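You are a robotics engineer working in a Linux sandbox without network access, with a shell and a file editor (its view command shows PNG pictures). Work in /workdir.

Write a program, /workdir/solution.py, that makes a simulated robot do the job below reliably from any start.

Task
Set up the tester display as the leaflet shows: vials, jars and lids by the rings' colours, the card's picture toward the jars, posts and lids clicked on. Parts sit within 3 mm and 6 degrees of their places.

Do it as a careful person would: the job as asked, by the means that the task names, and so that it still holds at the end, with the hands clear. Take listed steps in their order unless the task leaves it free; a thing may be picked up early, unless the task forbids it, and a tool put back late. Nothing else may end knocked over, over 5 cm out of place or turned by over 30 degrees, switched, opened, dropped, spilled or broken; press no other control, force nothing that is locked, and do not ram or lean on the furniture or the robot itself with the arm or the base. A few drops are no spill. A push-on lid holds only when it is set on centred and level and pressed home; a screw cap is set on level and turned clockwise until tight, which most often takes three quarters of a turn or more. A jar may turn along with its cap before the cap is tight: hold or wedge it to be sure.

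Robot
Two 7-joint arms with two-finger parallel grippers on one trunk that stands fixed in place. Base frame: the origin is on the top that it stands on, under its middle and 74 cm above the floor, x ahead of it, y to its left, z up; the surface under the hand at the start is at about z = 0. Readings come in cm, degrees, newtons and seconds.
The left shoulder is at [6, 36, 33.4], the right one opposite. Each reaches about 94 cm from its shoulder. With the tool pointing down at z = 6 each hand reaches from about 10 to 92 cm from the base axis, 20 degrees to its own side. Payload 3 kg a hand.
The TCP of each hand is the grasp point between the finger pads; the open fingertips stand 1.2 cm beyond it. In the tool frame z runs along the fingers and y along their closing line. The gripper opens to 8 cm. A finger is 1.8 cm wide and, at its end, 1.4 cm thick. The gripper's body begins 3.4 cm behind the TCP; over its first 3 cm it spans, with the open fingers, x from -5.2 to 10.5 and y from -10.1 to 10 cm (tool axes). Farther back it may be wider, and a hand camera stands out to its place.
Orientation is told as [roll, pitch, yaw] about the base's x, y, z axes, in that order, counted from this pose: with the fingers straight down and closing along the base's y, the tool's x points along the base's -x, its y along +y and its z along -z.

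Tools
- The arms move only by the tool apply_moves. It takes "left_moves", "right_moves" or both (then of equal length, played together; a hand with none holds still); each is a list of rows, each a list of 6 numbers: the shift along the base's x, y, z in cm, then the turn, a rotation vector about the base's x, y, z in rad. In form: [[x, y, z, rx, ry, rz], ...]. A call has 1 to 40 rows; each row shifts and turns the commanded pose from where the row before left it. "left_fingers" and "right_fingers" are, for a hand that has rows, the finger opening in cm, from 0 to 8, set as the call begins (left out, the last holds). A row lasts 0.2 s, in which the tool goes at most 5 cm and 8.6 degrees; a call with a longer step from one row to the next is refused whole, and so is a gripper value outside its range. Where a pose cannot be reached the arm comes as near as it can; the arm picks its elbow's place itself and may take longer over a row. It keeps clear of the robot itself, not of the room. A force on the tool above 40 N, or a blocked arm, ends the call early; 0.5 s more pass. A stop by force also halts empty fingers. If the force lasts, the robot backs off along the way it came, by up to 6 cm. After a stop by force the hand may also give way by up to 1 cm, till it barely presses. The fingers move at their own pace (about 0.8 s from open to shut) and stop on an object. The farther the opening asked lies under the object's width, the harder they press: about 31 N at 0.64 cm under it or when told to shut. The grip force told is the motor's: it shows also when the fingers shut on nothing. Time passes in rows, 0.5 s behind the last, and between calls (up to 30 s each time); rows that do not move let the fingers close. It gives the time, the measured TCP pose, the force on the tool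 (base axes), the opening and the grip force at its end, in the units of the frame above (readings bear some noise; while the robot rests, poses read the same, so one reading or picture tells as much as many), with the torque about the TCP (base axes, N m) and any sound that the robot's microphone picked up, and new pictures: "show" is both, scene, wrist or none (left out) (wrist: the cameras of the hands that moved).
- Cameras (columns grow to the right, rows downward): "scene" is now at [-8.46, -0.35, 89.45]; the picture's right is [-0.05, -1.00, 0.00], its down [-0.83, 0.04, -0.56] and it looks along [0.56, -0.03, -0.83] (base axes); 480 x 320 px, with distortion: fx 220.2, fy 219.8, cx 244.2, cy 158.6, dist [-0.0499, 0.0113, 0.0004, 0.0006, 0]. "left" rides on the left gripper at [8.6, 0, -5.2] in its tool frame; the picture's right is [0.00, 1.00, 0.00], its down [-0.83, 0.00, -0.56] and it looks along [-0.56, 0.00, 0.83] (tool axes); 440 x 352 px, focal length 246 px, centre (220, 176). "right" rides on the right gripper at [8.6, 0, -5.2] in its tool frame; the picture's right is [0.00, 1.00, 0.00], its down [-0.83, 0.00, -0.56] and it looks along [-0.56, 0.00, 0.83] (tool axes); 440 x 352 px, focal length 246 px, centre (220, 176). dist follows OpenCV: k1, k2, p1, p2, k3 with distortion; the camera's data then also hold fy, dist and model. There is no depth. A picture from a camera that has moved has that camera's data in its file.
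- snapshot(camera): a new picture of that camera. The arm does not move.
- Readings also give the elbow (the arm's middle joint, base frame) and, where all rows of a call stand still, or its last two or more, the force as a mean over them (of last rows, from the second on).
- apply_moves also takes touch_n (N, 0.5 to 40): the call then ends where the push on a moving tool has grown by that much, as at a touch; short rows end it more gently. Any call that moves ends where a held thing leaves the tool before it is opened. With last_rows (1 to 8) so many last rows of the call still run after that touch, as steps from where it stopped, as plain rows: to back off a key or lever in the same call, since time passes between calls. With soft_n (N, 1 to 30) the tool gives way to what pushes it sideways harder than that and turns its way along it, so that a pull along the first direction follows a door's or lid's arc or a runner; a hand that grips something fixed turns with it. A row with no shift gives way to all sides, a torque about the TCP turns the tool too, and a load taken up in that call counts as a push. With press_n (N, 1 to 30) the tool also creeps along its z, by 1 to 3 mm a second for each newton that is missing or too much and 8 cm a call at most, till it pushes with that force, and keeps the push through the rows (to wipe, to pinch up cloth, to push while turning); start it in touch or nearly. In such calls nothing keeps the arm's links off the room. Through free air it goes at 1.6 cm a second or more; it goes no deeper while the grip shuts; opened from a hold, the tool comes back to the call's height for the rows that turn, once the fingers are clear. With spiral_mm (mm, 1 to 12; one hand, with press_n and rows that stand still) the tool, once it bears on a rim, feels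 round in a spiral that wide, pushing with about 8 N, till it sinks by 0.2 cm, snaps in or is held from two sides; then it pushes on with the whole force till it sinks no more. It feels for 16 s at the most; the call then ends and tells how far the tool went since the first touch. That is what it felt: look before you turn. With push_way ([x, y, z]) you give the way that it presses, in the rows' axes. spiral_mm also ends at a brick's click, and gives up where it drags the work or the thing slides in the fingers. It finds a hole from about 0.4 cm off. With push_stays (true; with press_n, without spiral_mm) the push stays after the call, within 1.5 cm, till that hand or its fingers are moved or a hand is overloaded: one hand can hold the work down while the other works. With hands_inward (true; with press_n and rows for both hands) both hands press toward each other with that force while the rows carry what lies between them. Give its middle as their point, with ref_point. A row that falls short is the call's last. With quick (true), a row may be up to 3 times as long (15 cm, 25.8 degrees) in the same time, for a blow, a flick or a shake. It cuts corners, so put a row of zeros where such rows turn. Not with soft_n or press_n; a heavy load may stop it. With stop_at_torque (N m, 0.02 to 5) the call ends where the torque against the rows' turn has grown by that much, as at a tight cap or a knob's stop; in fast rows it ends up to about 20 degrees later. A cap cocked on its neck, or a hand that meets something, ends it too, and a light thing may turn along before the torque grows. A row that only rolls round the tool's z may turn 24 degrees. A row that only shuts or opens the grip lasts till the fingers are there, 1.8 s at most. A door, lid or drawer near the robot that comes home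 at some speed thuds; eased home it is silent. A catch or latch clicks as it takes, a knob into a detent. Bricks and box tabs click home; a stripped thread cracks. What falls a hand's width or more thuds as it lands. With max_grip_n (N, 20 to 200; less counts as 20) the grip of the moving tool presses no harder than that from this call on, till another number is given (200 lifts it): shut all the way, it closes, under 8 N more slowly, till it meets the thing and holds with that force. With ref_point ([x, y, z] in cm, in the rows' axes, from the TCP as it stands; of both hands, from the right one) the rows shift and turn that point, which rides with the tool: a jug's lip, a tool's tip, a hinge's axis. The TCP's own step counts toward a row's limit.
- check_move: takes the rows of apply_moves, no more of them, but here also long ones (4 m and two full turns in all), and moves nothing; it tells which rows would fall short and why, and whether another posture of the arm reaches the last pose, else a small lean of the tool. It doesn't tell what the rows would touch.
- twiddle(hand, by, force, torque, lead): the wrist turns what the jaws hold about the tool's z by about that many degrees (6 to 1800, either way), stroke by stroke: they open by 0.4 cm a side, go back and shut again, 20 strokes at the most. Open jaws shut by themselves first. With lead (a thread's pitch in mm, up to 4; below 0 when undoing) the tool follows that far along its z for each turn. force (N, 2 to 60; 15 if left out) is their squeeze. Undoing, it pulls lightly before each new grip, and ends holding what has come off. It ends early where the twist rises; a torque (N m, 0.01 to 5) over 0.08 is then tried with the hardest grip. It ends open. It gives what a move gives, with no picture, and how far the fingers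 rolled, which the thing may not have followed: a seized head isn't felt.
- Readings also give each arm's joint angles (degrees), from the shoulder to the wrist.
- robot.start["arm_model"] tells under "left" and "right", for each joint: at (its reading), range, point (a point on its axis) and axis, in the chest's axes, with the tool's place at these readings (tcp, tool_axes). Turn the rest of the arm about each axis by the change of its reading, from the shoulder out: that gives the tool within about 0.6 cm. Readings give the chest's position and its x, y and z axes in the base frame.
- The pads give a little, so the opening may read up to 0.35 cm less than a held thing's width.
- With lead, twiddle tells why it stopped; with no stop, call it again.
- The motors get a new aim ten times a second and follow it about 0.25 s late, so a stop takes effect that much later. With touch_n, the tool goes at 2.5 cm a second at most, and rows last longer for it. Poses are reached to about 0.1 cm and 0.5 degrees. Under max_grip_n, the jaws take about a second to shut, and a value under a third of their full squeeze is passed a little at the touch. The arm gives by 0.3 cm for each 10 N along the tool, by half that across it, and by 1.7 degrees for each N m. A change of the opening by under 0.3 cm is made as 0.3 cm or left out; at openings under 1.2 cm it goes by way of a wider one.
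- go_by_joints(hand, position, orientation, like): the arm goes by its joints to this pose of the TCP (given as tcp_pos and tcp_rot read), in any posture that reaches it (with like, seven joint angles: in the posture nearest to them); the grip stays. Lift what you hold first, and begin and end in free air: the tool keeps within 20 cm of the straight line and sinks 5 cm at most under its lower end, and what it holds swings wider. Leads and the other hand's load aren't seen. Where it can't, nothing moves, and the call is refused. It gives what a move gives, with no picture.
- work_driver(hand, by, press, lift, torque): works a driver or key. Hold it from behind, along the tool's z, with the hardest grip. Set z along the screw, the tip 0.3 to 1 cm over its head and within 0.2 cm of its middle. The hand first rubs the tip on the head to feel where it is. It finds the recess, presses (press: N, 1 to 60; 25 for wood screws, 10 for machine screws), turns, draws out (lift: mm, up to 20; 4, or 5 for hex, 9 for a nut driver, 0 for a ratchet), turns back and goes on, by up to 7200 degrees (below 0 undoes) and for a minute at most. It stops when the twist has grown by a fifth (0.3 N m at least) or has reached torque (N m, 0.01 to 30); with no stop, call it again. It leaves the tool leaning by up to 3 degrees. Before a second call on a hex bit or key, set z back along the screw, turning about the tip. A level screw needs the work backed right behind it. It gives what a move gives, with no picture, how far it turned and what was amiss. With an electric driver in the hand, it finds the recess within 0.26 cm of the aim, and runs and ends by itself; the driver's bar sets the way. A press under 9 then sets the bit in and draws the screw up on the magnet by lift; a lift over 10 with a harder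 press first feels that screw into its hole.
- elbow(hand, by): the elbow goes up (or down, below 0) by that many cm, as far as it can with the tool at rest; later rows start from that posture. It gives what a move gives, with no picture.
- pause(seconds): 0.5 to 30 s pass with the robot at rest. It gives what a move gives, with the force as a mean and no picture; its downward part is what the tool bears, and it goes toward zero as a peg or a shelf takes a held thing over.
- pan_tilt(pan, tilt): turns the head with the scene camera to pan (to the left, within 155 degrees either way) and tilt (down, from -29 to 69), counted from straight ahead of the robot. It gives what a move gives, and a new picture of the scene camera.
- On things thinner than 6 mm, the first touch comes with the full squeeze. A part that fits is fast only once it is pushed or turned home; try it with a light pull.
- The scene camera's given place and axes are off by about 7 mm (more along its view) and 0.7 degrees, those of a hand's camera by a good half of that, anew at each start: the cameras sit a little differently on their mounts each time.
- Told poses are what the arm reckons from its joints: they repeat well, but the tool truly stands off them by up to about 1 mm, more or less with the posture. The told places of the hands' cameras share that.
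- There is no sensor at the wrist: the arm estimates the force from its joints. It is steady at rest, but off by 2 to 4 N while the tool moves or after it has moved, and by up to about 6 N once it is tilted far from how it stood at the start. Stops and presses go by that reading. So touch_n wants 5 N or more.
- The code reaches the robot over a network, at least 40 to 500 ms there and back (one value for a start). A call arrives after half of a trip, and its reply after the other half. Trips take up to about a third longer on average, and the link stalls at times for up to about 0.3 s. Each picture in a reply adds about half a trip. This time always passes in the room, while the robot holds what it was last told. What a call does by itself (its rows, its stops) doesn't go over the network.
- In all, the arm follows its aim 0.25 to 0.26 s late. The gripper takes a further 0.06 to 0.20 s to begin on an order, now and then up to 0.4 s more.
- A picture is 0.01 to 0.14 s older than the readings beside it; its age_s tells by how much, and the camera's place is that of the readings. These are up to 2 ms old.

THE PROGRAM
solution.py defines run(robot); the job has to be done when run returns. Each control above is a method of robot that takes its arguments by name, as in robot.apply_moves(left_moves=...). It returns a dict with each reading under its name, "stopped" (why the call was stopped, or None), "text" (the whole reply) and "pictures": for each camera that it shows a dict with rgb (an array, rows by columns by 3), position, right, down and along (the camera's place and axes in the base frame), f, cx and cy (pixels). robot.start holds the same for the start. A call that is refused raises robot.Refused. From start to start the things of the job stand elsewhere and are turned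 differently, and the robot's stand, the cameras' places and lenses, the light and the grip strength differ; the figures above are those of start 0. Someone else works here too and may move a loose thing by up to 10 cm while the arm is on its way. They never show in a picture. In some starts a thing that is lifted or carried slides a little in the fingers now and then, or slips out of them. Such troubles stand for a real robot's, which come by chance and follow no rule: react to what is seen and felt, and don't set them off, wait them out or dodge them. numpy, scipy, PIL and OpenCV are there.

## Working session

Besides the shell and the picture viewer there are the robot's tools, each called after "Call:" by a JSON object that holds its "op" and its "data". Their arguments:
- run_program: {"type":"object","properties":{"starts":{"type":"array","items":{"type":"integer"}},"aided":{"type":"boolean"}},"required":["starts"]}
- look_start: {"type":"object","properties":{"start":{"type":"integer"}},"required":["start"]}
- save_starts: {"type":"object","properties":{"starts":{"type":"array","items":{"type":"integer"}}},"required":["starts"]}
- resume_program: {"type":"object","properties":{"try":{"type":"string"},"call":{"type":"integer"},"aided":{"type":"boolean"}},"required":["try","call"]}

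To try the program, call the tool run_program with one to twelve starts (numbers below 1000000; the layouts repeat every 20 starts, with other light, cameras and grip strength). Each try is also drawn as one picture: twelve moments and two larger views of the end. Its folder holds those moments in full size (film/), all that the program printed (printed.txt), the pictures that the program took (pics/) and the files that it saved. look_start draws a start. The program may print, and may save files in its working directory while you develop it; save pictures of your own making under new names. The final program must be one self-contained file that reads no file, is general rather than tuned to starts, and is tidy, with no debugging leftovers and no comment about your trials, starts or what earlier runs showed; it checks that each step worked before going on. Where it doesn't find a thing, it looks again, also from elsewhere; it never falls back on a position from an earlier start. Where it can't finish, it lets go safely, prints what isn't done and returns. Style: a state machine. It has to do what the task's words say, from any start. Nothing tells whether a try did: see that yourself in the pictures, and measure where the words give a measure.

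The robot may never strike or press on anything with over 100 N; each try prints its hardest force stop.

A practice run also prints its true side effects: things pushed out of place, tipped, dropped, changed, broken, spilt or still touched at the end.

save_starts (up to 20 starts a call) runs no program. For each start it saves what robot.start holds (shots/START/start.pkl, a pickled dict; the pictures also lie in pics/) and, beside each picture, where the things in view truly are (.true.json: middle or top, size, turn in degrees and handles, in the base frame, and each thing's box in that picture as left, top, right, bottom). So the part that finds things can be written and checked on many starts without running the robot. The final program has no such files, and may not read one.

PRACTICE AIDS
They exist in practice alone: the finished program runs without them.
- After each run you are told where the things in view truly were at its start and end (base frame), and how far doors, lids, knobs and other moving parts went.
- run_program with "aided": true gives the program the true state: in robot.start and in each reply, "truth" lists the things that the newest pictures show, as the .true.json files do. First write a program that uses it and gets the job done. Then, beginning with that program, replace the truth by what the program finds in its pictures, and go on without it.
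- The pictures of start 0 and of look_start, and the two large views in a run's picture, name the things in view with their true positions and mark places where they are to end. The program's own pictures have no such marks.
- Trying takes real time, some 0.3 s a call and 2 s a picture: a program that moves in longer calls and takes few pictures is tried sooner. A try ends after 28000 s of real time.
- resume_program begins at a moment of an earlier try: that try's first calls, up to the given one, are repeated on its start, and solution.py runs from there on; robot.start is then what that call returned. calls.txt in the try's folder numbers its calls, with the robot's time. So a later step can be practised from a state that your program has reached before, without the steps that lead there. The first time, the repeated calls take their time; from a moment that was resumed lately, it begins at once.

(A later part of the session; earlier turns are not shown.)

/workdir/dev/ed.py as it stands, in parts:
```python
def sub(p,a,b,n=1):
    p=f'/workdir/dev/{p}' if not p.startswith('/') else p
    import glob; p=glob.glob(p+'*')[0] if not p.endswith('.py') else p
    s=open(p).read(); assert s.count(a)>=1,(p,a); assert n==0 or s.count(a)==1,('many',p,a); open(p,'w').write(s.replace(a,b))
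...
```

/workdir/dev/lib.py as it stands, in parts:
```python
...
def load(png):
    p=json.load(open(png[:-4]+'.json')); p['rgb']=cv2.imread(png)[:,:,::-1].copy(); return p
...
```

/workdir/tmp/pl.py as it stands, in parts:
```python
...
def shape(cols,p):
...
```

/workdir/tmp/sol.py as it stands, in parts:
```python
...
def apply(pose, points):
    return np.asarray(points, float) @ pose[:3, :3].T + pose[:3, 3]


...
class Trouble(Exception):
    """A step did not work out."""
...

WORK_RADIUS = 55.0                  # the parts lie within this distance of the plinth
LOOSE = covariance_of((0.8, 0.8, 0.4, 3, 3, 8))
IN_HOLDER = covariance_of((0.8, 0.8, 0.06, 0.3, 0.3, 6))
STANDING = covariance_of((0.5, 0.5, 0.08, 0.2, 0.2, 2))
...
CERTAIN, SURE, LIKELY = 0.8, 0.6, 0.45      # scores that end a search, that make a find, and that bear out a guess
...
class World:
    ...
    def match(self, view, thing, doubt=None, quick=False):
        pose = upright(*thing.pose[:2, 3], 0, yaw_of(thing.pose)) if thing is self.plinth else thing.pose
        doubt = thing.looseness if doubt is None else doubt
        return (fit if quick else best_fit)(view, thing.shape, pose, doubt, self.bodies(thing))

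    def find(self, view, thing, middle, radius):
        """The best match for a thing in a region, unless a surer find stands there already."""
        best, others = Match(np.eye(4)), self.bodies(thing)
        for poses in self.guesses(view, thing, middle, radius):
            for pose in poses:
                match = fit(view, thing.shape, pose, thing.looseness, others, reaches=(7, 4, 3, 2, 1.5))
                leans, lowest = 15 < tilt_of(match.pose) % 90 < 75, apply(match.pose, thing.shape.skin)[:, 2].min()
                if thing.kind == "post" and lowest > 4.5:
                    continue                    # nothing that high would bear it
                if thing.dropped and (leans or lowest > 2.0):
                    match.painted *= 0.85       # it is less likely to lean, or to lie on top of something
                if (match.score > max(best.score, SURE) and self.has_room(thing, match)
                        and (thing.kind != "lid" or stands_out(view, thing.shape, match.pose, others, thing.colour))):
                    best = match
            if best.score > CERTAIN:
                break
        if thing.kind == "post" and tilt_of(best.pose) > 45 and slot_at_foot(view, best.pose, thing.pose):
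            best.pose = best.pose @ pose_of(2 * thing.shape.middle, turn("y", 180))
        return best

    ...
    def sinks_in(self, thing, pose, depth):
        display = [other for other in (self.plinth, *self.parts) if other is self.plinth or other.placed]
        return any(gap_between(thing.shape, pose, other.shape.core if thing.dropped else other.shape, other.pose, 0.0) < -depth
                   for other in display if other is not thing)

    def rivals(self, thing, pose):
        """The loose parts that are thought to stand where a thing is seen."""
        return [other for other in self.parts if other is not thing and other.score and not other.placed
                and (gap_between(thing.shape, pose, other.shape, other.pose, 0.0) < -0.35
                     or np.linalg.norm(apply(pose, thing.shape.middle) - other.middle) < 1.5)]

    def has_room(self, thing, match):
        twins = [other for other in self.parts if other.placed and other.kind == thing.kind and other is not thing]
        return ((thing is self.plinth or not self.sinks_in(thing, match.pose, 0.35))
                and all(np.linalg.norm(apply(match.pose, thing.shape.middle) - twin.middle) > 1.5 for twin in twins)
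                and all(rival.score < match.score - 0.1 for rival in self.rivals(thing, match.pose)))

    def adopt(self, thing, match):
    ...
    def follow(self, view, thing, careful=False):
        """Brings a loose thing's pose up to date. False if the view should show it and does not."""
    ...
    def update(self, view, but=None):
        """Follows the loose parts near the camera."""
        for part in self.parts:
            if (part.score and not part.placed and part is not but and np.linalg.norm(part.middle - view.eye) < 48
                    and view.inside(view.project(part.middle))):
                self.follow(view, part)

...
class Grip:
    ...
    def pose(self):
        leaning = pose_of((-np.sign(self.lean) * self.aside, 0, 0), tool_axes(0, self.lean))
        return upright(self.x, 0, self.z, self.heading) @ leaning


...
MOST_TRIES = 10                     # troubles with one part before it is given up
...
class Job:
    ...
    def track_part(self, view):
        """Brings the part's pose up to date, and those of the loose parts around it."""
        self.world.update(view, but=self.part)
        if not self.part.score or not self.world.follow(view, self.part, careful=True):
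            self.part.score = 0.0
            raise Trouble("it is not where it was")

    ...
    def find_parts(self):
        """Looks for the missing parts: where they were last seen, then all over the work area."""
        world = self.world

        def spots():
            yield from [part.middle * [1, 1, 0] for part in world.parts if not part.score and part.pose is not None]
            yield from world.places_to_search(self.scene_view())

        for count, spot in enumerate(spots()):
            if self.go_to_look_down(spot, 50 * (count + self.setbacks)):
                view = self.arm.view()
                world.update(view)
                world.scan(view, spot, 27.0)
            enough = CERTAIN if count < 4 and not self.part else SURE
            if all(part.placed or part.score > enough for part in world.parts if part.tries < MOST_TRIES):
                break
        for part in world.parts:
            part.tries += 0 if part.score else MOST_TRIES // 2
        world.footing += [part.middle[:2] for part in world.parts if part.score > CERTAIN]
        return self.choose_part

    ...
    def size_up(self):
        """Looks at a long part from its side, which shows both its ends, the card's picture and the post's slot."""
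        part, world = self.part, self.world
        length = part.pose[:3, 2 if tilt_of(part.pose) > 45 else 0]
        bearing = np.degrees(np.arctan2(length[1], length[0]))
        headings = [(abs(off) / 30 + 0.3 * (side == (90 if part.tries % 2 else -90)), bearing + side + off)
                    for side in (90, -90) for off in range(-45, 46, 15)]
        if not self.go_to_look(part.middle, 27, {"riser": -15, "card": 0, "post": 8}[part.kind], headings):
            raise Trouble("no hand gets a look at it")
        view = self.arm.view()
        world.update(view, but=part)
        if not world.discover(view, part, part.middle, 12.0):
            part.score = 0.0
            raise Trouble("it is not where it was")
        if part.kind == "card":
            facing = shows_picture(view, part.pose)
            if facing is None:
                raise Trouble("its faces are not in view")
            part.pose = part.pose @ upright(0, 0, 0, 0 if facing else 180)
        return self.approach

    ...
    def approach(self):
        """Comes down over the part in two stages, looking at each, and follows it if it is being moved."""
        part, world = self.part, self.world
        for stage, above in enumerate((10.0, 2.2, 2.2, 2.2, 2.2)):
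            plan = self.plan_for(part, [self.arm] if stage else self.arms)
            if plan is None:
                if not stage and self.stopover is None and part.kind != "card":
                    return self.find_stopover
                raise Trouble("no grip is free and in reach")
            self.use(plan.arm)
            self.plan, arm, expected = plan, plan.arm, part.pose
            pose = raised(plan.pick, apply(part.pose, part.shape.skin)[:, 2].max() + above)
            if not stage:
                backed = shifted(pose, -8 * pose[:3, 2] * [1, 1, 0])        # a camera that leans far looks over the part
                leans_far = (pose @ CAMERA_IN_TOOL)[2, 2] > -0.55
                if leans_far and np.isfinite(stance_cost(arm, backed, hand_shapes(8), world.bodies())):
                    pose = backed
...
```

```bash
cd /workdir/dev && cat p6_plan.py; cat build.sh; cat tail.py
```

```text
# --------------------------------------------------------------------------------- planning


@dataclass(frozen=True)
class Grip:
    """Where the TCP is in the part's frame, how the hand is turned there, and the width it spans."""
    z: float
    width: float
    x: float = 0.0
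    heading: float = 0.0
    lean: float = 0.0
    aside: float = 0.0      # how far the TCP is off the part's axis, toward the side that the hand leans to
    cost: float = 0.0

    @property
    def pose(self):
        leaning = pose_of((-np.sign(self.lean) * self.aside, 0, 0), tool_axes(0, self.lean))
        return upright(self.x, 0, self.z, self.heading) @ leaning


def lying_grips(heights, width, aside, heading=0, leans=(48, -70, 43, -76, 55, 90, -90)):
    """Grips for a part that lies: from the side of its top, or else from straight above."""
    return [Grip(z, width, 0, heading, lean, aside, 1.0 + 0.1 * rank + 0.2 * place)
            for place, z in enumerate(heights) for rank, lean in enumerate(leans)]


GRIPS = {
    "post": [Grip(6.0, 1.8), Grip(6.0, 2.6, heading=90, cost=0.4), Grip(6.4, 1.8, lean=15, cost=0.6),
             *(Grip(6.2, 1.8, lean=lean, cost=0.8) for lean in both_ways(30)),
             *lying_grips([6.0], 1.8, 0.35), *lying_grips([6.0], 2.6, 0.72, heading=90)],
    "riser": [Grip(2.8, 4.4), *(Grip(4.3, 2.94, x, heading=90, cost=1.5) for x in both_ways(2.9)),
              *(Grip(4.45, 2.94, x, heading=90, lean=lean, cost=4.0) for x in both_ways(2.9) for lean in both_ways(20))],
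    "card": [Grip(7.2, 0.4), Grip(7.2, 0.4, heading=180)],
    "vial": [Grip(3.6, 2.2, lean=10), Grip(5.6, 1.44, lean=10, cost=0.6), Grip(3.9, 2.2, lean=-38, cost=0.9),
             *lying_grips([3.3, 4.0], 2.2, 0.55)],
    "jar": [Grip(2.35, 3.74, lean=8), Grip(2.45, 3.74, lean=16, cost=0.4), Grip(2.35, 3.74, cost=0.4),
            Grip(0.4, 3.74, lean=188), Grip(0.3, 3.74, lean=196, cost=0.4), Grip(0.4, 3.74, lean=180, cost=0.4),
            *lying_grips([2.6], 3.74, 0.6, leans=(-60, 33)), *lying_grips([1.4], 3.74, 0.6, leans=(90, -90, 120, -120))],
    "lid": [Grip(1.5, 3.76, lean=8), Grip(1.6, 3.76, lean=16, cost=0.4), Grip(1.45, 3.76, cost=0.4),
            Grip(-0.2, 3.76, lean=188), Grip(-0.3, 3.76, lean=196, cost=0.4), Grip(-0.15, 3.76, lean=180, cost=0.4),
            *(Grip(0.1, 3.76, lean=lean, aside=0.5, cost=1.0) for lean in (-150, 150, -135, 135)),
            *lying_grips([1.7], 3.76, 0.3, leans=(33, -55)), *lying_grips([0.9], 3.76, 0.6, leans=(90, -90))]}
SINKS = {"post": 0.93, "riser": 1.15, "card": 1.8, "vial": 1.2, "jar": 0.77, "lid": 0.7}    # how deep each goes in
CLICKS = ("post", "lid")
WIDE_PLAY, CLOSE_PLAY = 1.3, 0.6    # by how much the fingers open beyond a part's width
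MOST_SLIDE = 3.5                    # how far a part can slide in the fingers and still be held
MEETING = (54.0, 0.0, 38.0)         # where an overturned part passes from hand to hand
TAKINGS = {"jar": Grip(2.35, 3.74), "lid": Grip(1.5, 3.76)}     # and how it is taken there


@dataclass
class Plan:
    arm: Arm
    grip: Grip
    opening: float
    pick: np.ndarray        # tool poses
    place: np.ndarray
    cost: float


def clearance(shapes, tool, bodies, enough=2.0):
    """The least gap between shapes that ride on the tool and the bodies."""
    return min([enough] + [gap_between(shape, tool @ hold, *body, enough) for shape, hold in shapes for body in bodies])


def hand_shapes(opening):
    return [(HAND_BODY, np.eye(4)), (fingers_shape(opening), np.eye(4))]


def stance_cost(arm, tool, hand, bodies):
    """How awkward it is to have the hand at a pose: inf if it touches something or is out of reach."""
    lowest = [apply(tool, shape.skin)[:, 2].min() for shape, _ in hand]
    if lowest[0] < BOARD_TOP + 0.2 or lowest[1] < 0.05:
        return np.inf
    postures = [arm.solve(shifted(tool, lift * UP)) for lift in (0, 8)]
    if any(joints is None for joints in postures):
        return np.inf
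    gap = clearance(hand, tool, bodies)
    elbow, wrist = arm.forward(postures[0])[2][[3, 5]]
    forearm = np.linspace(elbow, wrist, 6)
    gap = min([gap] + [shape.distance(apply(inverse(pose), forearm)) - 7.5 for shape, pose in bodies if shape.radius > 15])
    if gap < 0.15:
        return np.inf
    return 1.5 * max(0.0, 1.3 - gap) ** 2 + max(0.0, 1 - min(map(arm.leeway, postures)) / 25) ** 2


def cheapest(options, cost_of, limit=np.inf):
    """Of (least cost, option) pairs, the one whose full cost is lowest and under the limit."""
    best = limit, None
    for least, option in sorted(options, key=lambda entry: entry[0]):
        if least >= best[0] - 0.02:
            break
        cost = least + cost_of(option)
        if cost < best[0]:
            best = cost, option
    return best


def shyness(thing, tool):
    """The cost of going about a step in the same way as when it went wrong."""
    return sum(1.5 * ramp(abs(wrap(heading_of(tool) - heading_of(old))), 60, 10)
               for old in thing.shunned if np.linalg.norm((tool - old)[:2, 3]) < 12)


def tools_for(thing, pose, hold):
    """The tool poses that put a thing at a pose, or at one that looks the same, with the hand above it."""
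    tools = [pose @ upright(0, 0, 0, spin) @ inverse(hold) for spin in range(0, 360, thing.shape.symmetry or 15)]
    return [tool for tool in tools if abs(tool[2, 1]) < 0.45 and tool[2, 2] < -0.2]


def needs_hand_over(thing, end, hold):
    """Whether a thing that is to stand upright is held by its underside."""
    return thing.kind in TAKINGS and min(hold[2, 2], end[2, 2]) > 0.6


def plan_hand_over(giver, hold, taking):
    """The cost, and the tool poses at which one hand holds out a part and the other takes it by its top."""
    part, hand = pose_of(MEETING, turn("x", 90 * np.sign(giver.shoulder[1]))), hand_shapes(taking.width + WIDE_PLAY)
    options = [(0, (part @ upright(0, 0, 0, spin) @ inverse(hold), part @ upright(0, 0, 0, spin + across) @ taking.pose))
               for spin in range(45, 360, 90) for across in (90, -90)]
    return cheapest(options, lambda tools: stance_cost(giver, tools[0], hand, [])
                    + stance_cost(giver.other, tools[1], hand, [(shape, tools[0]) for shape, _ in hand]))


def plan_place(world, arm, thing, end, hold, width):
    """The cost and the tool pose for setting a thing down at a pose; the camera best looks from the display's front."""
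    if needs_hand_over(thing, end, hold):
        cost, tools = plan_hand_over(arm, hold, TAKINGS[thing.kind])
        return cost, tools and tools[0]
    front, hand, bodies = yaw_of(world.plinth.pose) + 90, hand_shapes(width + CLOSE_PLAY), world.bodies(thing)
    options = [(0.3 * abs(wrap(heading_of(tool) - front)) / 90 * (not thing.shape.symmetry)
                + 5 * abs(tool[2, 1]) + shyness(thing, tool), tool) for tool in tools_for(thing, end, hold)]
    return cheapest(options, lambda tool: stance_cost(arm, tool, hand, bodies))


def plan_pick(world, arm, thing, start, grip, place, limit):
    """The cost, and the tool pose and opening, for taking a thing with little turning of the wrist till `place`."""
    wrist, sense, middle = arm.solve(place)[6], np.sign(arm.axes[6, 2]), arm.limits[6].mean()
    hands, bodies = {play: hand_shapes(grip.width + play) for play in (WIDE_PLAY, CLOSE_PLAY)}, world.bodies(thing)
    options = []
    for tool in tools_for(thing, start, inverse(grip.pose)):
        angle = wrist + sense * (arm.bearing_of(place) - heading_of(place) + heading_of(tool) - arm.bearing_of(tool))
        cost = 0.4 * abs(wrap(angle - middle) + middle - wrist) / 180 + 2 * abs(tool[2, 1]) + shyness(thing, tool)
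        options += [(cost + 2.0 * (play == CLOSE_PLAY), (tool, play)) for play in hands]
    return cheapest(options, lambda option: stance_cost(arm, option[0], hands[option[1]], bodies), limit)


def plan_transfer(world, arms, thing, start, end, places=None):
    """The best hand and grip for taking a thing from one pose to another, or None.

    `places` keeps the ways of setting it down for further calls with the same end.
    """
    best, places = None, {} if places is None else places
    for grip in GRIPS[thing.kind]:
        for arm in sorted(arms, key=lambda arm: np.linalg.norm(arm.shoulder - start[:3, 3])):
            least, limit = grip.cost + np.linalg.norm(arm.shoulder - start[:3, 3]) / 100, best.cost if best else np.inf
            if least >= limit or not tools_for(thing, start, inverse(grip.pose)):
                continue
            if (arm, grip) not in places:
                places[arm, grip] = plan_place(world, arm, thing, end, inverse(grip.pose), grip.width)
            place_cost, place = places[arm, grip]
            if place is not None:
                pick_cost, pick = plan_pick(world, arm, thing, start, grip, place, limit - least - place_cost)
                if pick is not None:
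                    best = Plan(arm, grip, grip.width + pick[1], pick[0], place, least + place_cost + pick_cost)
    return best


def plan_detour(world, arms, thing, spots):
    """A pose at one of the spots, stood up if need be, from which a thing can go on to its seat; or None."""
    rest, bodies, places = thing.resting_pose(), world.bodies(thing), {}
    lies = tilt_of(rest) > 45
    settling = np.radians(wrap(tilt_of(rest), 90)) * unit(np.cross(rest[:3, 2], UP))
    settled = pose_of(axes=nudged(rest, [0, 0, 0, *settling])[:3, :3])
    settled = shifted(settled, -np.append(apply(settled, thing.shape.middle)[:2], apply(settled, thing.shape.skin)[:, 2].min()))

    def awkwardness(spot):
        room = min([9.0] + [shape.distance(apply(inverse(pose), spot[None])) for shape, pose in bodies])
        return np.linalg.norm(spot - thing.middle) / 10 - room

    def first_leg(pose):
        plan = plan_transfer(world, arms, thing, rest, pose)
        return plan.cost / 4 if plan else np.inf

    tried, best = [], (np.inf, None)
    for spot in sorted(spots, key=awkwardness):
        if len(tried) < 12 and best[0] > 2.0 and all(np.linalg.norm(spot - other) > 5 for other in tried):
            tried.append(spot)
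            poses = [upright(*spot, yaw) @ stance for stance in ([np.eye(4), settled] if lies else [settled])
                     for yaw in (range(0, 360, 30) if thing.shape.symmetry or lies else [0])]
            onward = [(plan_transfer(world, arms, thing, pose, thing.seat_pose(), places), pose) for pose in poses
                      if clearance([(thing.shape, np.eye(4))], pose, bodies) > 1.0]
            better = cheapest([(plan.cost, pose) for plan, pose in onward if plan], first_leg, best[0])
            best = best if better[1] is None else better
    return best[1]


def plan_look(world, arms, point, distance, lean, headings):
    """The hand and tool pose from which a camera sees a point, given (cost, heading) pairs."""
    options = []
    for cost, heading in headings:
        for more in (0, 15, 30):
            axes = tool_axes(heading, lean + more)
            tool = pose_of(point - axes @ apply(CAMERA_IN_TOOL, (0, -0.08 * distance, distance)), axes)
            options += [(cost + more / 10 + np.linalg.norm(arm.shoulder - point) / 50, (arm, tool)) for arm in arms]
    hand, bodies = hand_shapes(8), world.bodies()
    return cheapest(options, lambda option: 3 * stance_cost(*option, hand, bodies))[1]


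def plan_peek(world, arm, view, tried):
    """A tool pose near the first one tried from which the camera should see the plinth past the held part; or None."""
    plinth, hand, bodies = world.plinth, hand_shapes(arm.gap), world.bodies(world.plinth, arm.held)

    def cost_of(tool):
        ahead = copy(view)
        ahead.pose = tool @ inverse(arm.pose) @ view.pose
        in_hand = [(fingers_shape(arm.gap), tool), (arm.held.shape, tool @ arm.hold)]
        in_view = visible_outline(ahead, plinth.shape, plinth.pose, in_hand + bodies)[1]
        return stance_cost(arm, tool, hand, bodies) + 10 * max(0.0, 0.5 - in_view)

    heading = heading_of(tried[0])
    tools = [pose_of(tried[0][:3, 3] + turn("z", heading) @ step, axes)
             for step in product((0, -9, 9), (0, -9, 9), (0, 8)) for axes in (tried[0][:3, :3], tool_axes(heading))]
    return cheapest([(arm.miss(tool) / 20, tool) for tool in tools if all(apart(tool, old) > 4 for old in tried)], cost_of)[1]


def plan_opening(arm, width, bodies):
    """The widest opening for which the fingers have room where they are."""
    openings = width + CLOSE_PLAY + 0.5 * np.arange(5)
    room = np.minimum.accumulate([clearance(hand_shapes(opening)[1:], arm.pose, bodies, 0.55) for opening in openings])
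    return openings[room > room[0] - 0.05][-1]


def plan_route(arm, goal, bodies):
    """The lowest height at which the hand and its load, even if that slides, can cross to above a goal."""
    load = [(arm.held.shape, shifted(arm.hold, (0, 0, slide))) for slide in (0, MOST_SLIDE) if arm.held]
    shapes = hand_shapes(arm.gap) + load
    height, bodies = goal[2, 3], [body for body in bodies if body[0] not in (SHOULDER, NECK)]
    for tool in arm.line(arm.pose, goal, 2.0, 8.0):
        hangs = tool[2, 3] - min(apply(tool @ hold, shape.skin)[:, 2].min() for shape, hold in shapes)
        height = max(height, hangs + BOARD_TOP + 2.0)
        while height < FLYING_HEIGHT and clearance(shapes, raised(tool, height), bodies, 1.5) < 1.5:
            height += 1.0
    return height
#!/bin/bash
# usage: build.sh [final] [extra python line]
cd /workdir
if [ "$1" = final ]; then cat dev/p[0-9]_*.py > solution.py; else cat dev/p[0-9]_*.py dev/tail.py > solution.py; echo "$1" >> solution.py; fi
python3 -m pyflakes solution.py 2>/dev/null | head; python3 -c "import ast;ast.parse(open('solution.py').read())"; wc -l solution.py


# ---- development instrumentation (not part of the final program)
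import pickle as _pickle, time as _time, os as _os, traceback as _tb, sys as _sys
np.set_printoptions(precision=2, suppress=True, linewidth=220)
_LOG = open('log.txt', 'w'); _T0 = _time.time(); _REC = []; _PIC = [0]; _CALL = [0]; _SIMT = [0.0]
def _log(*a):
    print(f'[{_CALL[0]:3d} {_SIMT[0]:5.0f}s r{_time.time()-_T0:4.0f}]', *a, file=_LOG, flush=True)
def _ps(p):
    return f'({p[0,3]:.2f},{p[1,3]:.2f},{p[2,3]:.2f}) y{yaw_of(p):.1f} t{tilt_of(p):.1f}'
class _Proxy:
    def __init__(s, r): s._r = r; s.start = r.start; s.Refused = r.Refused
    def __getattr__(s, name):
        f = getattr(s._r, name)
        def call(**k):
            rep = f(**k); _CALL[0] += 1
            if rep.get('t') is not None: _SIMT[0] = rep['t']
            h = k.get('hand') or ('left' if 'left_moves' in k else 'right' if 'right_moves' in k else None)
            if h:
                o = {a: b for a, b in k.items() if 'moves' not in a and a not in ('hand', 'position', 'orientation', 'like')}
                n = len(k.get(h + '_moves', []))
                _log('   ', name[:5], h[0], n, o or '', rep[h+'_tcp_pos'], rep[h+'_tcp_rot'], 'F', rep[h+'_wrist_force'], 'g', rep[h+'_finger_gap'], 'J', [round(a) for a in rep[h+'_joint angles']], 'ez', rep[h+'_elbow'][2],
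                     'STOP ' + str(rep['stopped']) if rep['stopped'] else '', 'HEARD ' + str(rep['heard']) if rep.get('heard') else '')
                if 'out of reach' in rep['text'] or 'spiral_mm' in k: _log('      TEXT', rep['text'][-400:].replace('\n', ' | '))
            for c, p in (rep.get('pictures') or {}).items():
                _PIC[0] += 1; p['n'] = _PIC[0]; _log('    pic', _PIC[0], c)
            return rep
        return call
_view_init = View.__init__
def _vi(self, picture, gains, mount=None):
    _view_init(self, picture, gains, mount); self.n = picture.get('n'); self.gains = gains; self.mount = mount
View.__init__ = _vi
def _wrap(cls, name, after):
    f = getattr(cls, name)
    def g(self, *a, **k):
        r = f(self, *a, **k); after(self, r, *a, **k); return r
    g.__name__ = name; setattr(cls, name, g)
_JOB = [None]
def _rec(kind, view, thing, m):
    j = _JOB[0]
    _REC.append(dict(kind=kind, n=view.n, cam=j.arm.name if j.arm else None, gains=view.gains, mount=view.mount, thing=str(thing), pose=m.pose, q=m.quality, v=m.in_view, tool=j.arm.pose if j.arm else None, gap=j.arm.gap if j.arm else None, state=j.state_name,
                     target=thing is j.part, others=[(str(t), t.pose) for t in (j.world.plinth, *j.world.parts) if t.score and t is not thing]))
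def _am(self, m, view, thing, *a, **k):
    _rec('match', view, thing, m)
    if thing is _JOB[0].part or thing.placed or thing is self.plinth or (m.in_view >= .4 and m.quality < .55):
        _log('  match', view.n, thing, f'q{m.quality:.2f} v{m.in_view:.2f}', _ps(m.pose), 'd', twist_between(thing.pose, m.pose)[:3])
_wrap(World, 'match', _am)
def _af(self, m, view, thing, *a, **k):
    _rec('find', view, thing, m); _log('  find', view.n, thing, f'q{m.quality:.2f} v{m.in_view:.2f}', _ps(m.pose) if m.score else '')
_wrap(World, 'find', _af)
def _ao(self, r, m):
    j = _JOB[0]
    if j.arm and j.arm.held is self:
        f = np.kron(np.eye(2), j.arm.pose[:3, :3].T); sc = np.array([1, 1, 1, 57.3, 57.3, 57.3]); p0 = j.arm.pose @ j.arm.hold
        _log('  held', self, f'q{m.quality:.2f} v{m.in_view:.2f}', 'meas', f @ twist_between(p0, m.pose) * sc, 'sd', np.sqrt(np.diag(f @ m.covariance @ f.T)) * sc, 'used', f @ twist_between(p0, self.pose) * sc)
        class V: n = _PIC[0]; gains = j.arm.gains; mount = j.arm.mount
        _rec('held', V, self, m)
_wrap(Thing, 'observe', _ao)
_play = Arm.play
def _pl(self, rows, fingers=None, **o):
    aim = self.aim
    for row in rows: aim = nudged(aim, np.array(row))
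    rep = _play(self, rows, fingers, **o)
    if not rep['stopped'] and 'press_n' not in o: _ERR.append((_CALL[0], self.name, _JOB[0].state_name, twist_between(aim, self.pose)))
    return rep
Arm.play = _pl; _ERR = []
_calibrate = calibrate
def calibrate(views, shape, guesses):
    mount, pose = _calibrate(views, shape, guesses)
    ms = [fit(v, shape, v.pose @ inverse(v.told @ mount) @ pose, covariance_of((1, 1, 1, 1.5, 1.5, 3))) for v in views]
    _log('  calib', mount[:3, 3], np.degrees(Rotation.from_matrix(mount[:3, :3]).as_rotvec()), _ps(pose), [round(float(m.quality), 2) for m in ms], views[0].gains)
    for v, m in zip(views, ms): _log('     res', twist_between(m.pose, v.pose @ inverse(v.told @ mount) @ pose) * [1, 1, 1, 57.3, 57.3, 57.3])
    return mount, pose
_plan_transfer = plan_transfer
def plan_transfer(world, arms, thing, *a, **k):
    t = _time.time(); p = _plan_transfer(world, arms, thing, *a, **k)
    _log('  plan', thing, _ps(thing.pose), p and (p.arm.name, tuple(vars(p.grip).values()), round(heading_of(p.pick)), round(heading_of(p.place)), round(p.cost, 2)), f'{_time.time()-t:.1f}s')
    return p
_plan_detour = plan_detour
def plan_detour(world, arms, thing, spots):
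    t = _time.time(); p = _plan_detour(world, arms, thing, spots)
    _log('  detour', thing, len(spots), 'spots', p is not None and _ps(p), f'{_time.time()-t:.1f}s'); return p
_STATES = [n for n in 'survey_table calibrate_cameras find_parts choose_part size_up approach grasp carry align insert press release verify recover put_back inspect_display finish set_aside find_stopover draw_back hand_over centre_card'.split() if hasattr(Job, n)]
class _Stop(BaseException): pass
def _state(name):
    f = getattr(Job, name)
    def g(self):
        self.state_name = name
        extra = f'h{self.part.pose[2,3]-self.part.seat_pose()[2,3]:.2f} off {(self.part.pose[:2,3]-self.part.seat_pose()[:2,3])}' if name in ('press', 'release', 'verify') or (name == 'recover' and self.arm and self.arm.held) else ''
        _log('==', name, self.part, extra)
        if name in ('choose_part', 'recover', 'carry', 'find_parts'):
            r = self.robot; self.robot = None
            for a in self.arms: a.robot = None
            _save(self, name)
            self.robot = r
            for a in self.arms: a.robot = r
        if _STOP(self, name): raise _Stop()
        try: return f(self)
        except Trouble as e:
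            _log('!! TROUBLE', name, self.part, e); raise
    g.__name__ = name; setattr(Job, name, g)
class _P(_pickle.Pickler):
    def persistent_id(self, o):
        if isinstance(o, type) and o.__name__ in globals() and globals()[o.__name__] is o: return o.__name__
        if isinstance(o, dict) and o and isinstance(next(iter(o.values())), Outline): return 'dict'
class _U(_pickle.Unpickler):
    def persistent_load(self, k): return {} if k == 'dict' else globals()[k]
def _save(job, name):
    if name != 'carry':
        with open(f'state_{_CALL[0]:04d}.pkl', 'wb') as f: _P(f).dump((job, name, _CALL[0], _PIC[0]))
for _n in _STATES: _state(_n)
_DROPS = {}; _RNG = np.random.default_rng()
_cross = Job.cross_over
def _ct(self, goal):
    first = self.state_name == 'carry' and self.stopover is None and not getattr(self.part, 'forced', False)
    if first: self.part.forced = True
    if first and self.part.kind in _DROPS and _RNG.random() < _DROPS[self.part.kind][2]:
        arm = self.arm
        height = max(arm.aim[2, 3], plan_route(arm, goal, self.world.bodies(arm.held)))
        path = arm.line(arm.aim, raised(arm.aim, height), 3.0) + arm.line(raised(arm.aim, height), raised(goal, height), 3.0)[1:]
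        rows = [twist_between(*p) for p in zip(path, path[1:])]
        k = min(len(rows) - 1, int(_RNG.integers(*_DROPS[self.part.kind][:2])))
        if k: arm.play(rows[:k])
        arm.play(rows[k:k + 3], fingers=arm.gap + 1.0); arm.set_fingers(0)
        _log('FORCED DROP', self.part, k, len(rows))
        raise Trouble('practice drop')
    if first and _HIGH and self.part.kind == 'vial': goal = raised(goal, 22)
    if first and _FLIP and self.part.kind == 'jar':
        arm, part = self.arm, self.part
        arm.hold = arm.hold @ pose_of((0, 0, 3.08), turn('x', 180)); part.pose = arm.pose @ arm.hold
        self.stopover = self.origin[1]; self.locate_held = lambda v: None
        saved = TAKINGS['jar']; TAKINGS['jar'] = Grip(2.68, 3.74)
        try: nxt = self.hand_over()
        finally: TAKINGS['jar'] = saved; del self.locate_held
        _log('FLIP', nxt.__name__)
        if nxt.__name__ != 'carry':
            arm.hold = arm.hold @ pose_of((0, 0, 3.08), turn('x', 180)); part.pose = arm.pose @ arm.hold; self.stopover = None
            return _cross(self, goal)
        self.carry(); part.dropped, part.score = True, 0.0
        raise Trouble('practice flip')
    return _cross(self, goal)
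_HIGH = _FLIP = False
Job.cross_over = _ct
_STOP = lambda job, name: False
_RESUME = None
def run(robot):
    r = _Proxy(robot)
    try:
        if _RESUME:
            path = _RESUME if isinstance(_RESUME, str) else _RESUME[min(_RESUME, key=lambda t: abs(t - robot.start['t']))]
            job, name, _CALL[0], _ = _U(open(path, 'rb')).load(); job.robot = r
            for a in job.arms: a.robot = r
            job.arms[1].other, job.arms[0].other = job.arms
            for t in job.world.parts:
                mk = globals()[t.kind + '_shape']; t.shape = mk(t.colour) if t.colour else mk()
            job.world.plinth.shape = plinth_shape([p.colour for p in job.world.parts if p.kind == 'jar'])
            job.world.fixtures[:3] = [(s, p) for s, (_, p) in zip((SHOULDER, SHOULDER, NECK), job.world.fixtures)]
            job.survey_table = getattr(job, name)
        else:
            job = Job(r)
        _JOB[0] = job; job.run()
    except _Stop: print('stopped early')
    except Exception: _tb.print_exc(file=_LOG); _tb.print_exc(file=_sys.stdout)
    finally:
        j = _JOB[0]
        if j and j.world:
            for t in (j.world.plinth, *j.world.parts): _log('END', t, t.placed, round(t.score, 2), t.pose is not None and (t.middle, _ps(t.pose)))
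        _pickle.dump(_REC, open('rec.pkl', 'wb')); _pickle.dump(_ERR, open('err.pkl', 'wb')); _LOG.flush()
        print(f'calls {_CALL[0]} pics {_PIC[0]} sim {_SIMT[0]:.0f}s real {_time.time()-_T0:.0f}s')
```

```bash
cd /workdir/dev && cat ed.py && rm -rf /workdir/tmp/dev_bak_045 && cp -r /workdir/dev /workdir/tmp/dev_bak_045 && python3 - <<'E'
from ed import *
sub('p5','''    def has_room(self, thing, match):
        twins = [other for other in self.parts if other.placed and other.kind == thing.kind and other is not thing]
        return ((thing is self.plinth or not self.sinks_in(thing, match.pose, 0.35))
                and all(np.linalg.norm(apply(match.pose, thing.shape.middle) - twin.middle) > 1.5 for twin in twins)
                and all(rival.score < match.score - 0.1 for rival in self.rivals(thing, match.pose)))
''','''    def is_twin(self, thing, pose):
        """Whether what is seen at a pose is another part of the same kind that is already set."""
        return any(np.linalg.norm(apply(pose, thing.shape.middle) - other.middle) < 1.5
                   for other in self.parts if other.placed and other.kind == thing.kind and other is not thing)

    def has_room(self, thing, match):
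        return ((thing is self.plinth or not self.sinks_in(thing, match.pose, 0.35)) and not self.is_twin(thing, match.pose)
                and all(rival.score < match.score - 0.1 for rival in self.rivals(thing, match.pose)))
''')
sub('p7','''        self.world.update(view, but=self.part)
        if not self.part.score or not self.world.follow(view, self.part, careful=True):
            self.part.score = 0.0
''','''        part, world = self.part, self.world
        world.update(view, but=part)
        if not part.score or not world.follow(view, part, careful=True) or world.is_twin(part, part.pose):
            part.score = 0.0
''')
sub('p7','''"post": 8}[part.kind], headings):
            raise Trouble("no hand gets a look at it")
''','''"post": 8}[part.kind], headings):
            part.score = 0.0
            raise Trouble("no hand gets a look at it")
''')
sub('p7','''                if not stage and self.stopover is None and part.kind != "card":
                    return self.find_stopover
''','''                if self.stopover is None and part.kind != "card" and part.tries < MOST_TRIES:
                    part.tries += stage > 0
                    return self.find_stopover
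''')
E
grep -n "def search_lying" -A42 p3_vision.py; grep -n "def best_places" -A22 p3_vision.py
```

```text
def sub(p,a,b,n=1):
    p=f'/workdir/dev/{p}' if not p.startswith('/') else p
    import glob; p=glob.glob(p+'*')[0] if not p.endswith('.py') else p
    s=open(p).read(); assert s.count(a)>=1,(p,a); assert n==0 or s.count(a)==1,('many',p,a); open(p,'w').write(s.replace(a,b))
def between(p,a,b,new):
    import glob; p=glob.glob(f'/workdir/dev/{p}*')[0]
    s=open(p).read(); i=s.index(a); j=s.index(b,i+1) if b else len(s); open(p,'w').write(s[:i]+new+s[j:])
353:def search_lying(view, shape, rest, middle, radius, count=3):
354-    """As `search`, for a grey bar on its side. It is found by its plain upper face, whatever lies around it."""
355-    rest = upright(0, 0, 0, -np.degrees(np.arctan2(rest[1, 2], rest[0, 2]))) @ rest
356-    rest = shifted(rest, -apply(rest, shape.middle) * [1, 1, 0])
357-    cell, found, corner = 0.2, [], apply(rest, shape.skin).max(axis=0)
358-    line = np.arange(-radius - corner[0], radius + corner[0], cell)
359-    level = np.stack([*np.meshgrid(line, line), np.full((len(line), len(line)), corner[2])], axis=-1)
360-    long, wide = np.rint(corner[:2] / cell).astype(int).tolist()
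361-    for yaw in range(0, 180, 5):
362-        points = apply(upright(*middle[:2], 0, yaw), level)
363-        pixels = view.project(points)
364-        seen = view.channels_at(pixels)[..., CHANNELS.index("neutral"):]
365-        across, along = (ramp(np.abs(np.gradient(seen, axis=axis)).sum(axis=2), 0.015, 0.05) for axis in (0, 1))
366-        sides = cv2.blur(cv2.dilate(across, np.ones((3, 1))), (2 * long - 1, 1))
367-        ends = cv2.blur(cv2.dilate(along, np.ones((1, 3))), (1, 2 * wide - 1))
368-        plain = cv2.blur(seen[..., 0] * (1 - np.maximum(across, along)) * view.inside(pixels), (2 * long - 5, 2 * wide - 5))
369-        agrees = plain * np.roll(sides, wide, 0) * np.roll(sides, -wide, 0) * (np.roll(ends, long, 1) + np.roll(ends, -long, 1))
370-        best = agrees.argmax()
371-        found.append((agrees.flat[best], *points.reshape(-1, 3)[best, :2], yaw))
372-    return [upright(x, y, 0, yaw + flip) @ rest for x, y, yaw in best_places(found, count) for flip in (0, 180)]
373-
374-
375-def search(view, shape, rest, middle, radius, paint=None, count=4):
376-    """The likeliest poses of a shape that rests as in `rest`, turned anyhow, within `radius` of `middle`."""
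377-    centre = apply(rest, shape.middle)
378-    rest = shifted(rest, -centre * [1, 1, 0])
379-    distance = np.linalg.norm(view.eye - [middle[0], middle[1], centre[2]])
380-    slack = max(2 * distance / view.focal, shape.radius / 14)
381-    spots = grid(middle, radius, 1.4 * slack, centre[2])
382-    spots = spots[view.inside(view.project(spots))]
383-    if paint is not None:
384-        spots = spots[view.near_paint(spots, paint, shape.half[:2].max() * view.focal / distance)]
385-    period = shape.symmetry if abs(rest[2, 2]) > 0.999 else 360
386-    span = np.linalg.norm(apply(rest, shape.skin)[:, :2], axis=1).max()
387-    yaws = np.linspace(0, period, max(1, int(np.radians(period) * span / slack / 1.2)), endpoint=False)
388-    tiles = np.floor(spots[:, :2] / (0.3 * distance))
389-    found = []
390-    for tile in np.unique(tiles, axis=0):
391-        for yaw in yaws:
392-            origins, turned = spots[(tiles == tile).all(axis=1)] * [1, 1, 0], upright(0, 0, 0, yaw) @ rest
393-            template = template_of(shape, turned, view.eye - origins.mean(axis=0), slack)
394-            points, across = apply(turned, template.points), slack * template.across @ turned[:3, :3].T
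395-            total, blur = np.zeros(len(origins)), int(0.8 * slack * view.focal / np.linalg.norm(view.eye - origins[0]))
325:def best_places(found, count):
326-    """Of (score, x, y, yaw), the best few that are apart from each other."""
327-    places = []
328-    for _, *place in sorted(found, reverse=True):
329-        if len(places) < count and all(np.hypot(*np.subtract(place, other)[:2]) > 2 for other in places):
330-            places.append(place)
331-    return places
332-
333-
334-def search_rims(view, rims, height, middle, radius, count=3):
335-    """The likeliest (x, y, yaw) of a pattern of thin white lines at a height, given as points (x, y, weight)."""
336-    cell, margin = 0.25, 14.0
337-    ridges = cv2.morphologyEx(np.sqrt(view.linear).min(axis=2), cv2.MORPH_TOPHAT, np.ones((11, 11)))
338-    line = np.arange(-radius - margin, radius + margin, cell)
339-    x, y = np.meshgrid(line + middle[0], line + middle[1])
340-    pixels = view.project(np.stack([x, y, 0 * x + height], axis=-1)).astype(np.float32)
341-    level = cv2.remap(ramp(ridges, 0.06, 0.35), pixels, None, cv2.INTER_LINEAR)
342-    level = cv2.dilate(level, np.ones((3, 3))) - 0.7 * cv2.blur(level, (13, 13))
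343-    found, bins = [], np.arange(-margin - cell / 2, margin + cell, cell)
344-    for yaw in range(0, 180, 2):
345-        across, along = (rims[:, :2] @ turn("z", yaw)[:2, :2].T).T
346-        kernel = np.histogram2d(along, across, bins, weights=rims[:, 2])[0]
347-        agrees = cv2.filter2D(level, -1, kernel, borderType=cv2.BORDER_CONSTANT)
```

```bash
cd /workdir && python3 - <<'E'
import json,glob,numpy as np
r=[]
for f in glob.glob('shots/*/pics/*scene*.true.json')+glob.glob('shots/*/*scene*.true.json'):
    d=json.load(open(f))
    items=d if isinstance(d,list) else d.get('things',d)
    for t in items:
        p=t.get('middle') or t.get('top')
        if p: r.append((np.hypot(p[0],p[1]),t.get('name'),p))
r.sort(key=lambda e:-e[0]); 
for e in r[:14]: print(e)
print(len(r))
E
```

```text
0
```

```bash
cd /workdir && ls; ls shots | head -30; find shots -name '*.true.json' | head -5; find . -name '*.true.json' | wc -l
```

```text
dev
dev_bak1
dev_v1
pics
runs
shots
solution.py
start0
tmp
0
1
10
11
12
13
14
15
16
17
18
19
2
3
4
5
6
7
8
9
shots/3/pics/000_scene.true.json
shots/3/pics/000_right.true.json
shots/3/pics/000_left.true.json
shots/8/pics/000_scene.true.json
shots/8/pics/000_right.true.json
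60
```

```bash
cd /workdir && head -c 700 shots/3/pics/000_scene.true.json; echo; python3 - <<'E'
import json,glob,numpy as np
r=[]
def walk(o):
    if isinstance(o,dict):
        for k in ('middle','top','middle_cm','top_cm'):
            if k in o and isinstance(o[k],list): 
                r.append((round(np.hypot(*o[k][:2]),1),o.get('name'),o[k])); return
        for v in o.values(): walk(v)
    elif isinstance(o,list):
        for v in o: walk(v)
for f in glob.glob('shots/*/pics/*scene.true.json'): walk(json.load(open(f)))
r.sort(key=lambda e:-e[0]); 
for e in r[:14]: print(e)
print(len(r))
E
```

```text
{"time_s": 0.0, "things": [{"name": "display plinth", "centre": [54.0, -6.2, 1.3], "size": [24.4, 17.6, 2.6], "yaw": 177.0, "tilt": 0, "foot_top_z": [0.0, 2.6], "box": [194, 148, 237, 195]}, {"name": "display riser", "centre": [49.1, -42.2, 2.6], "size": [21.6, 4.4, 4.0], "yaw": 21.0, "tilt": 0, "foot_top_z": [0.6, 4.6], "box": [267, 142, 303, 172]}, {"name": "header card", "centre": [35.8, -35.0, 4.8], "size": [20.0, 0.4, 8.4], "yaw": 89.0, "tilt": 0, "foot_top_z": [0.6, 9.0], "box": [262, 169, 304, 190]}, {"name": "pink serum vial", "centre": [65.7, -32.9, 3.2], "size": [2.2, 2.2, 6.3], "yaw": 168.0, "tilt": 0, "foot_top_z": [0.0, 6.3], "box": [255, 134, 258, 143]}, {"name": "pink cream ja
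0
```

```bash
cd /workdir && python3 - <<'E'
import json,glob,numpy as np
r=[]
for f in glob.glob('shots/*/pics/*scene.true.json'):
    for t in json.load(open(f))['things']:
        if 'centre' in t: r.append((round(float(np.hypot(*t['centre'][:2])),1),t['name'],t['centre'],f.split('/')[1]))
r.sort(key=lambda e:-e[0]); 
for e in r[:14]: print(e)
print(len(r))
E
```

```text
(85.4, 'teal serum vial', [83.1, -19.6, 3.2], '18')
(83.6, 'teal serum vial', [66.8, -50.2, 1.1], '19')
(83.0, 'teal serum vial', [67.4, -48.5, 3.2], '3')
(82.3, 'purple serum vial', [81.0, -14.7, 3.2], '18')
(79.5, 'purple serum vial', [66.6, -43.5, 1.1], '4')
(78.5, 'purple serum vial', [66.1, -42.4, 3.2], '3')
(78.1, 'pink cream jar', [67.8, 38.7, 1.6], '15')
(77.8, 'teal serum vial', [60.1, -49.4, 3.8], '11')
(77.6, 'teal serum vial', [66.0, -40.9, 3.2], '1')
(77.0, 'teal cream jar', [68.4, 35.4, 1.6], '6')
(76.3, 'teal serum vial', [67.5, -35.6, 3.2], '7')
(76.1, 'purple serum vial', [65.6, -38.5, 3.2], '11')
(76.0, 'purple serum vial', [67.0, -35.9, 3.2], '1')
(75.9, 'pink cream jar', [67.1, 35.5, 1.6], '5')
320
```

```bash
cd /workdir/dev && python3 - <<'E'
from ed import *
sub('p5','''WORK_RADIUS = 55.0                  # the parts lie within this distance of the plinth
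''','''WORK_RADIUS = 55.0                  # the parts lie within this distance of the plinth
REACH = 100.0                       # and within this distance of the robot
''')
sub('p5','''                if thing.kind == "post" and lowest > 4.5:
                    continue                    # nothing that high would bear it
''','''                if (thing.kind == "post" and lowest > 4.5) or np.linalg.norm(match.pose[:2, 3]) > REACH:
                    continue                    # nothing would bear it there
''')
sub('p7','''            enough = CERTAIN if count < 4 and not self.part else SURE
            if all(part.placed or part.score > enough for part in world.parts if part.tries < MOST_TRIES):
''','''            if all(part.score > (CERTAIN if count < 4 and self.part in (None, part) else SURE)
                   for part in world.parts if not part.placed and part.tries < MOST_TRIES):
''')
E
./build.sh "_DROPS={'post':(9,22,1.0)}; _STOP = lambda job, name: job.setbacks > 12 or (name == 'choose_part' and all(p.placed for p in job.world.parts if p.kind in ('post','riser')))"
```

```text
2323 solution.py
```

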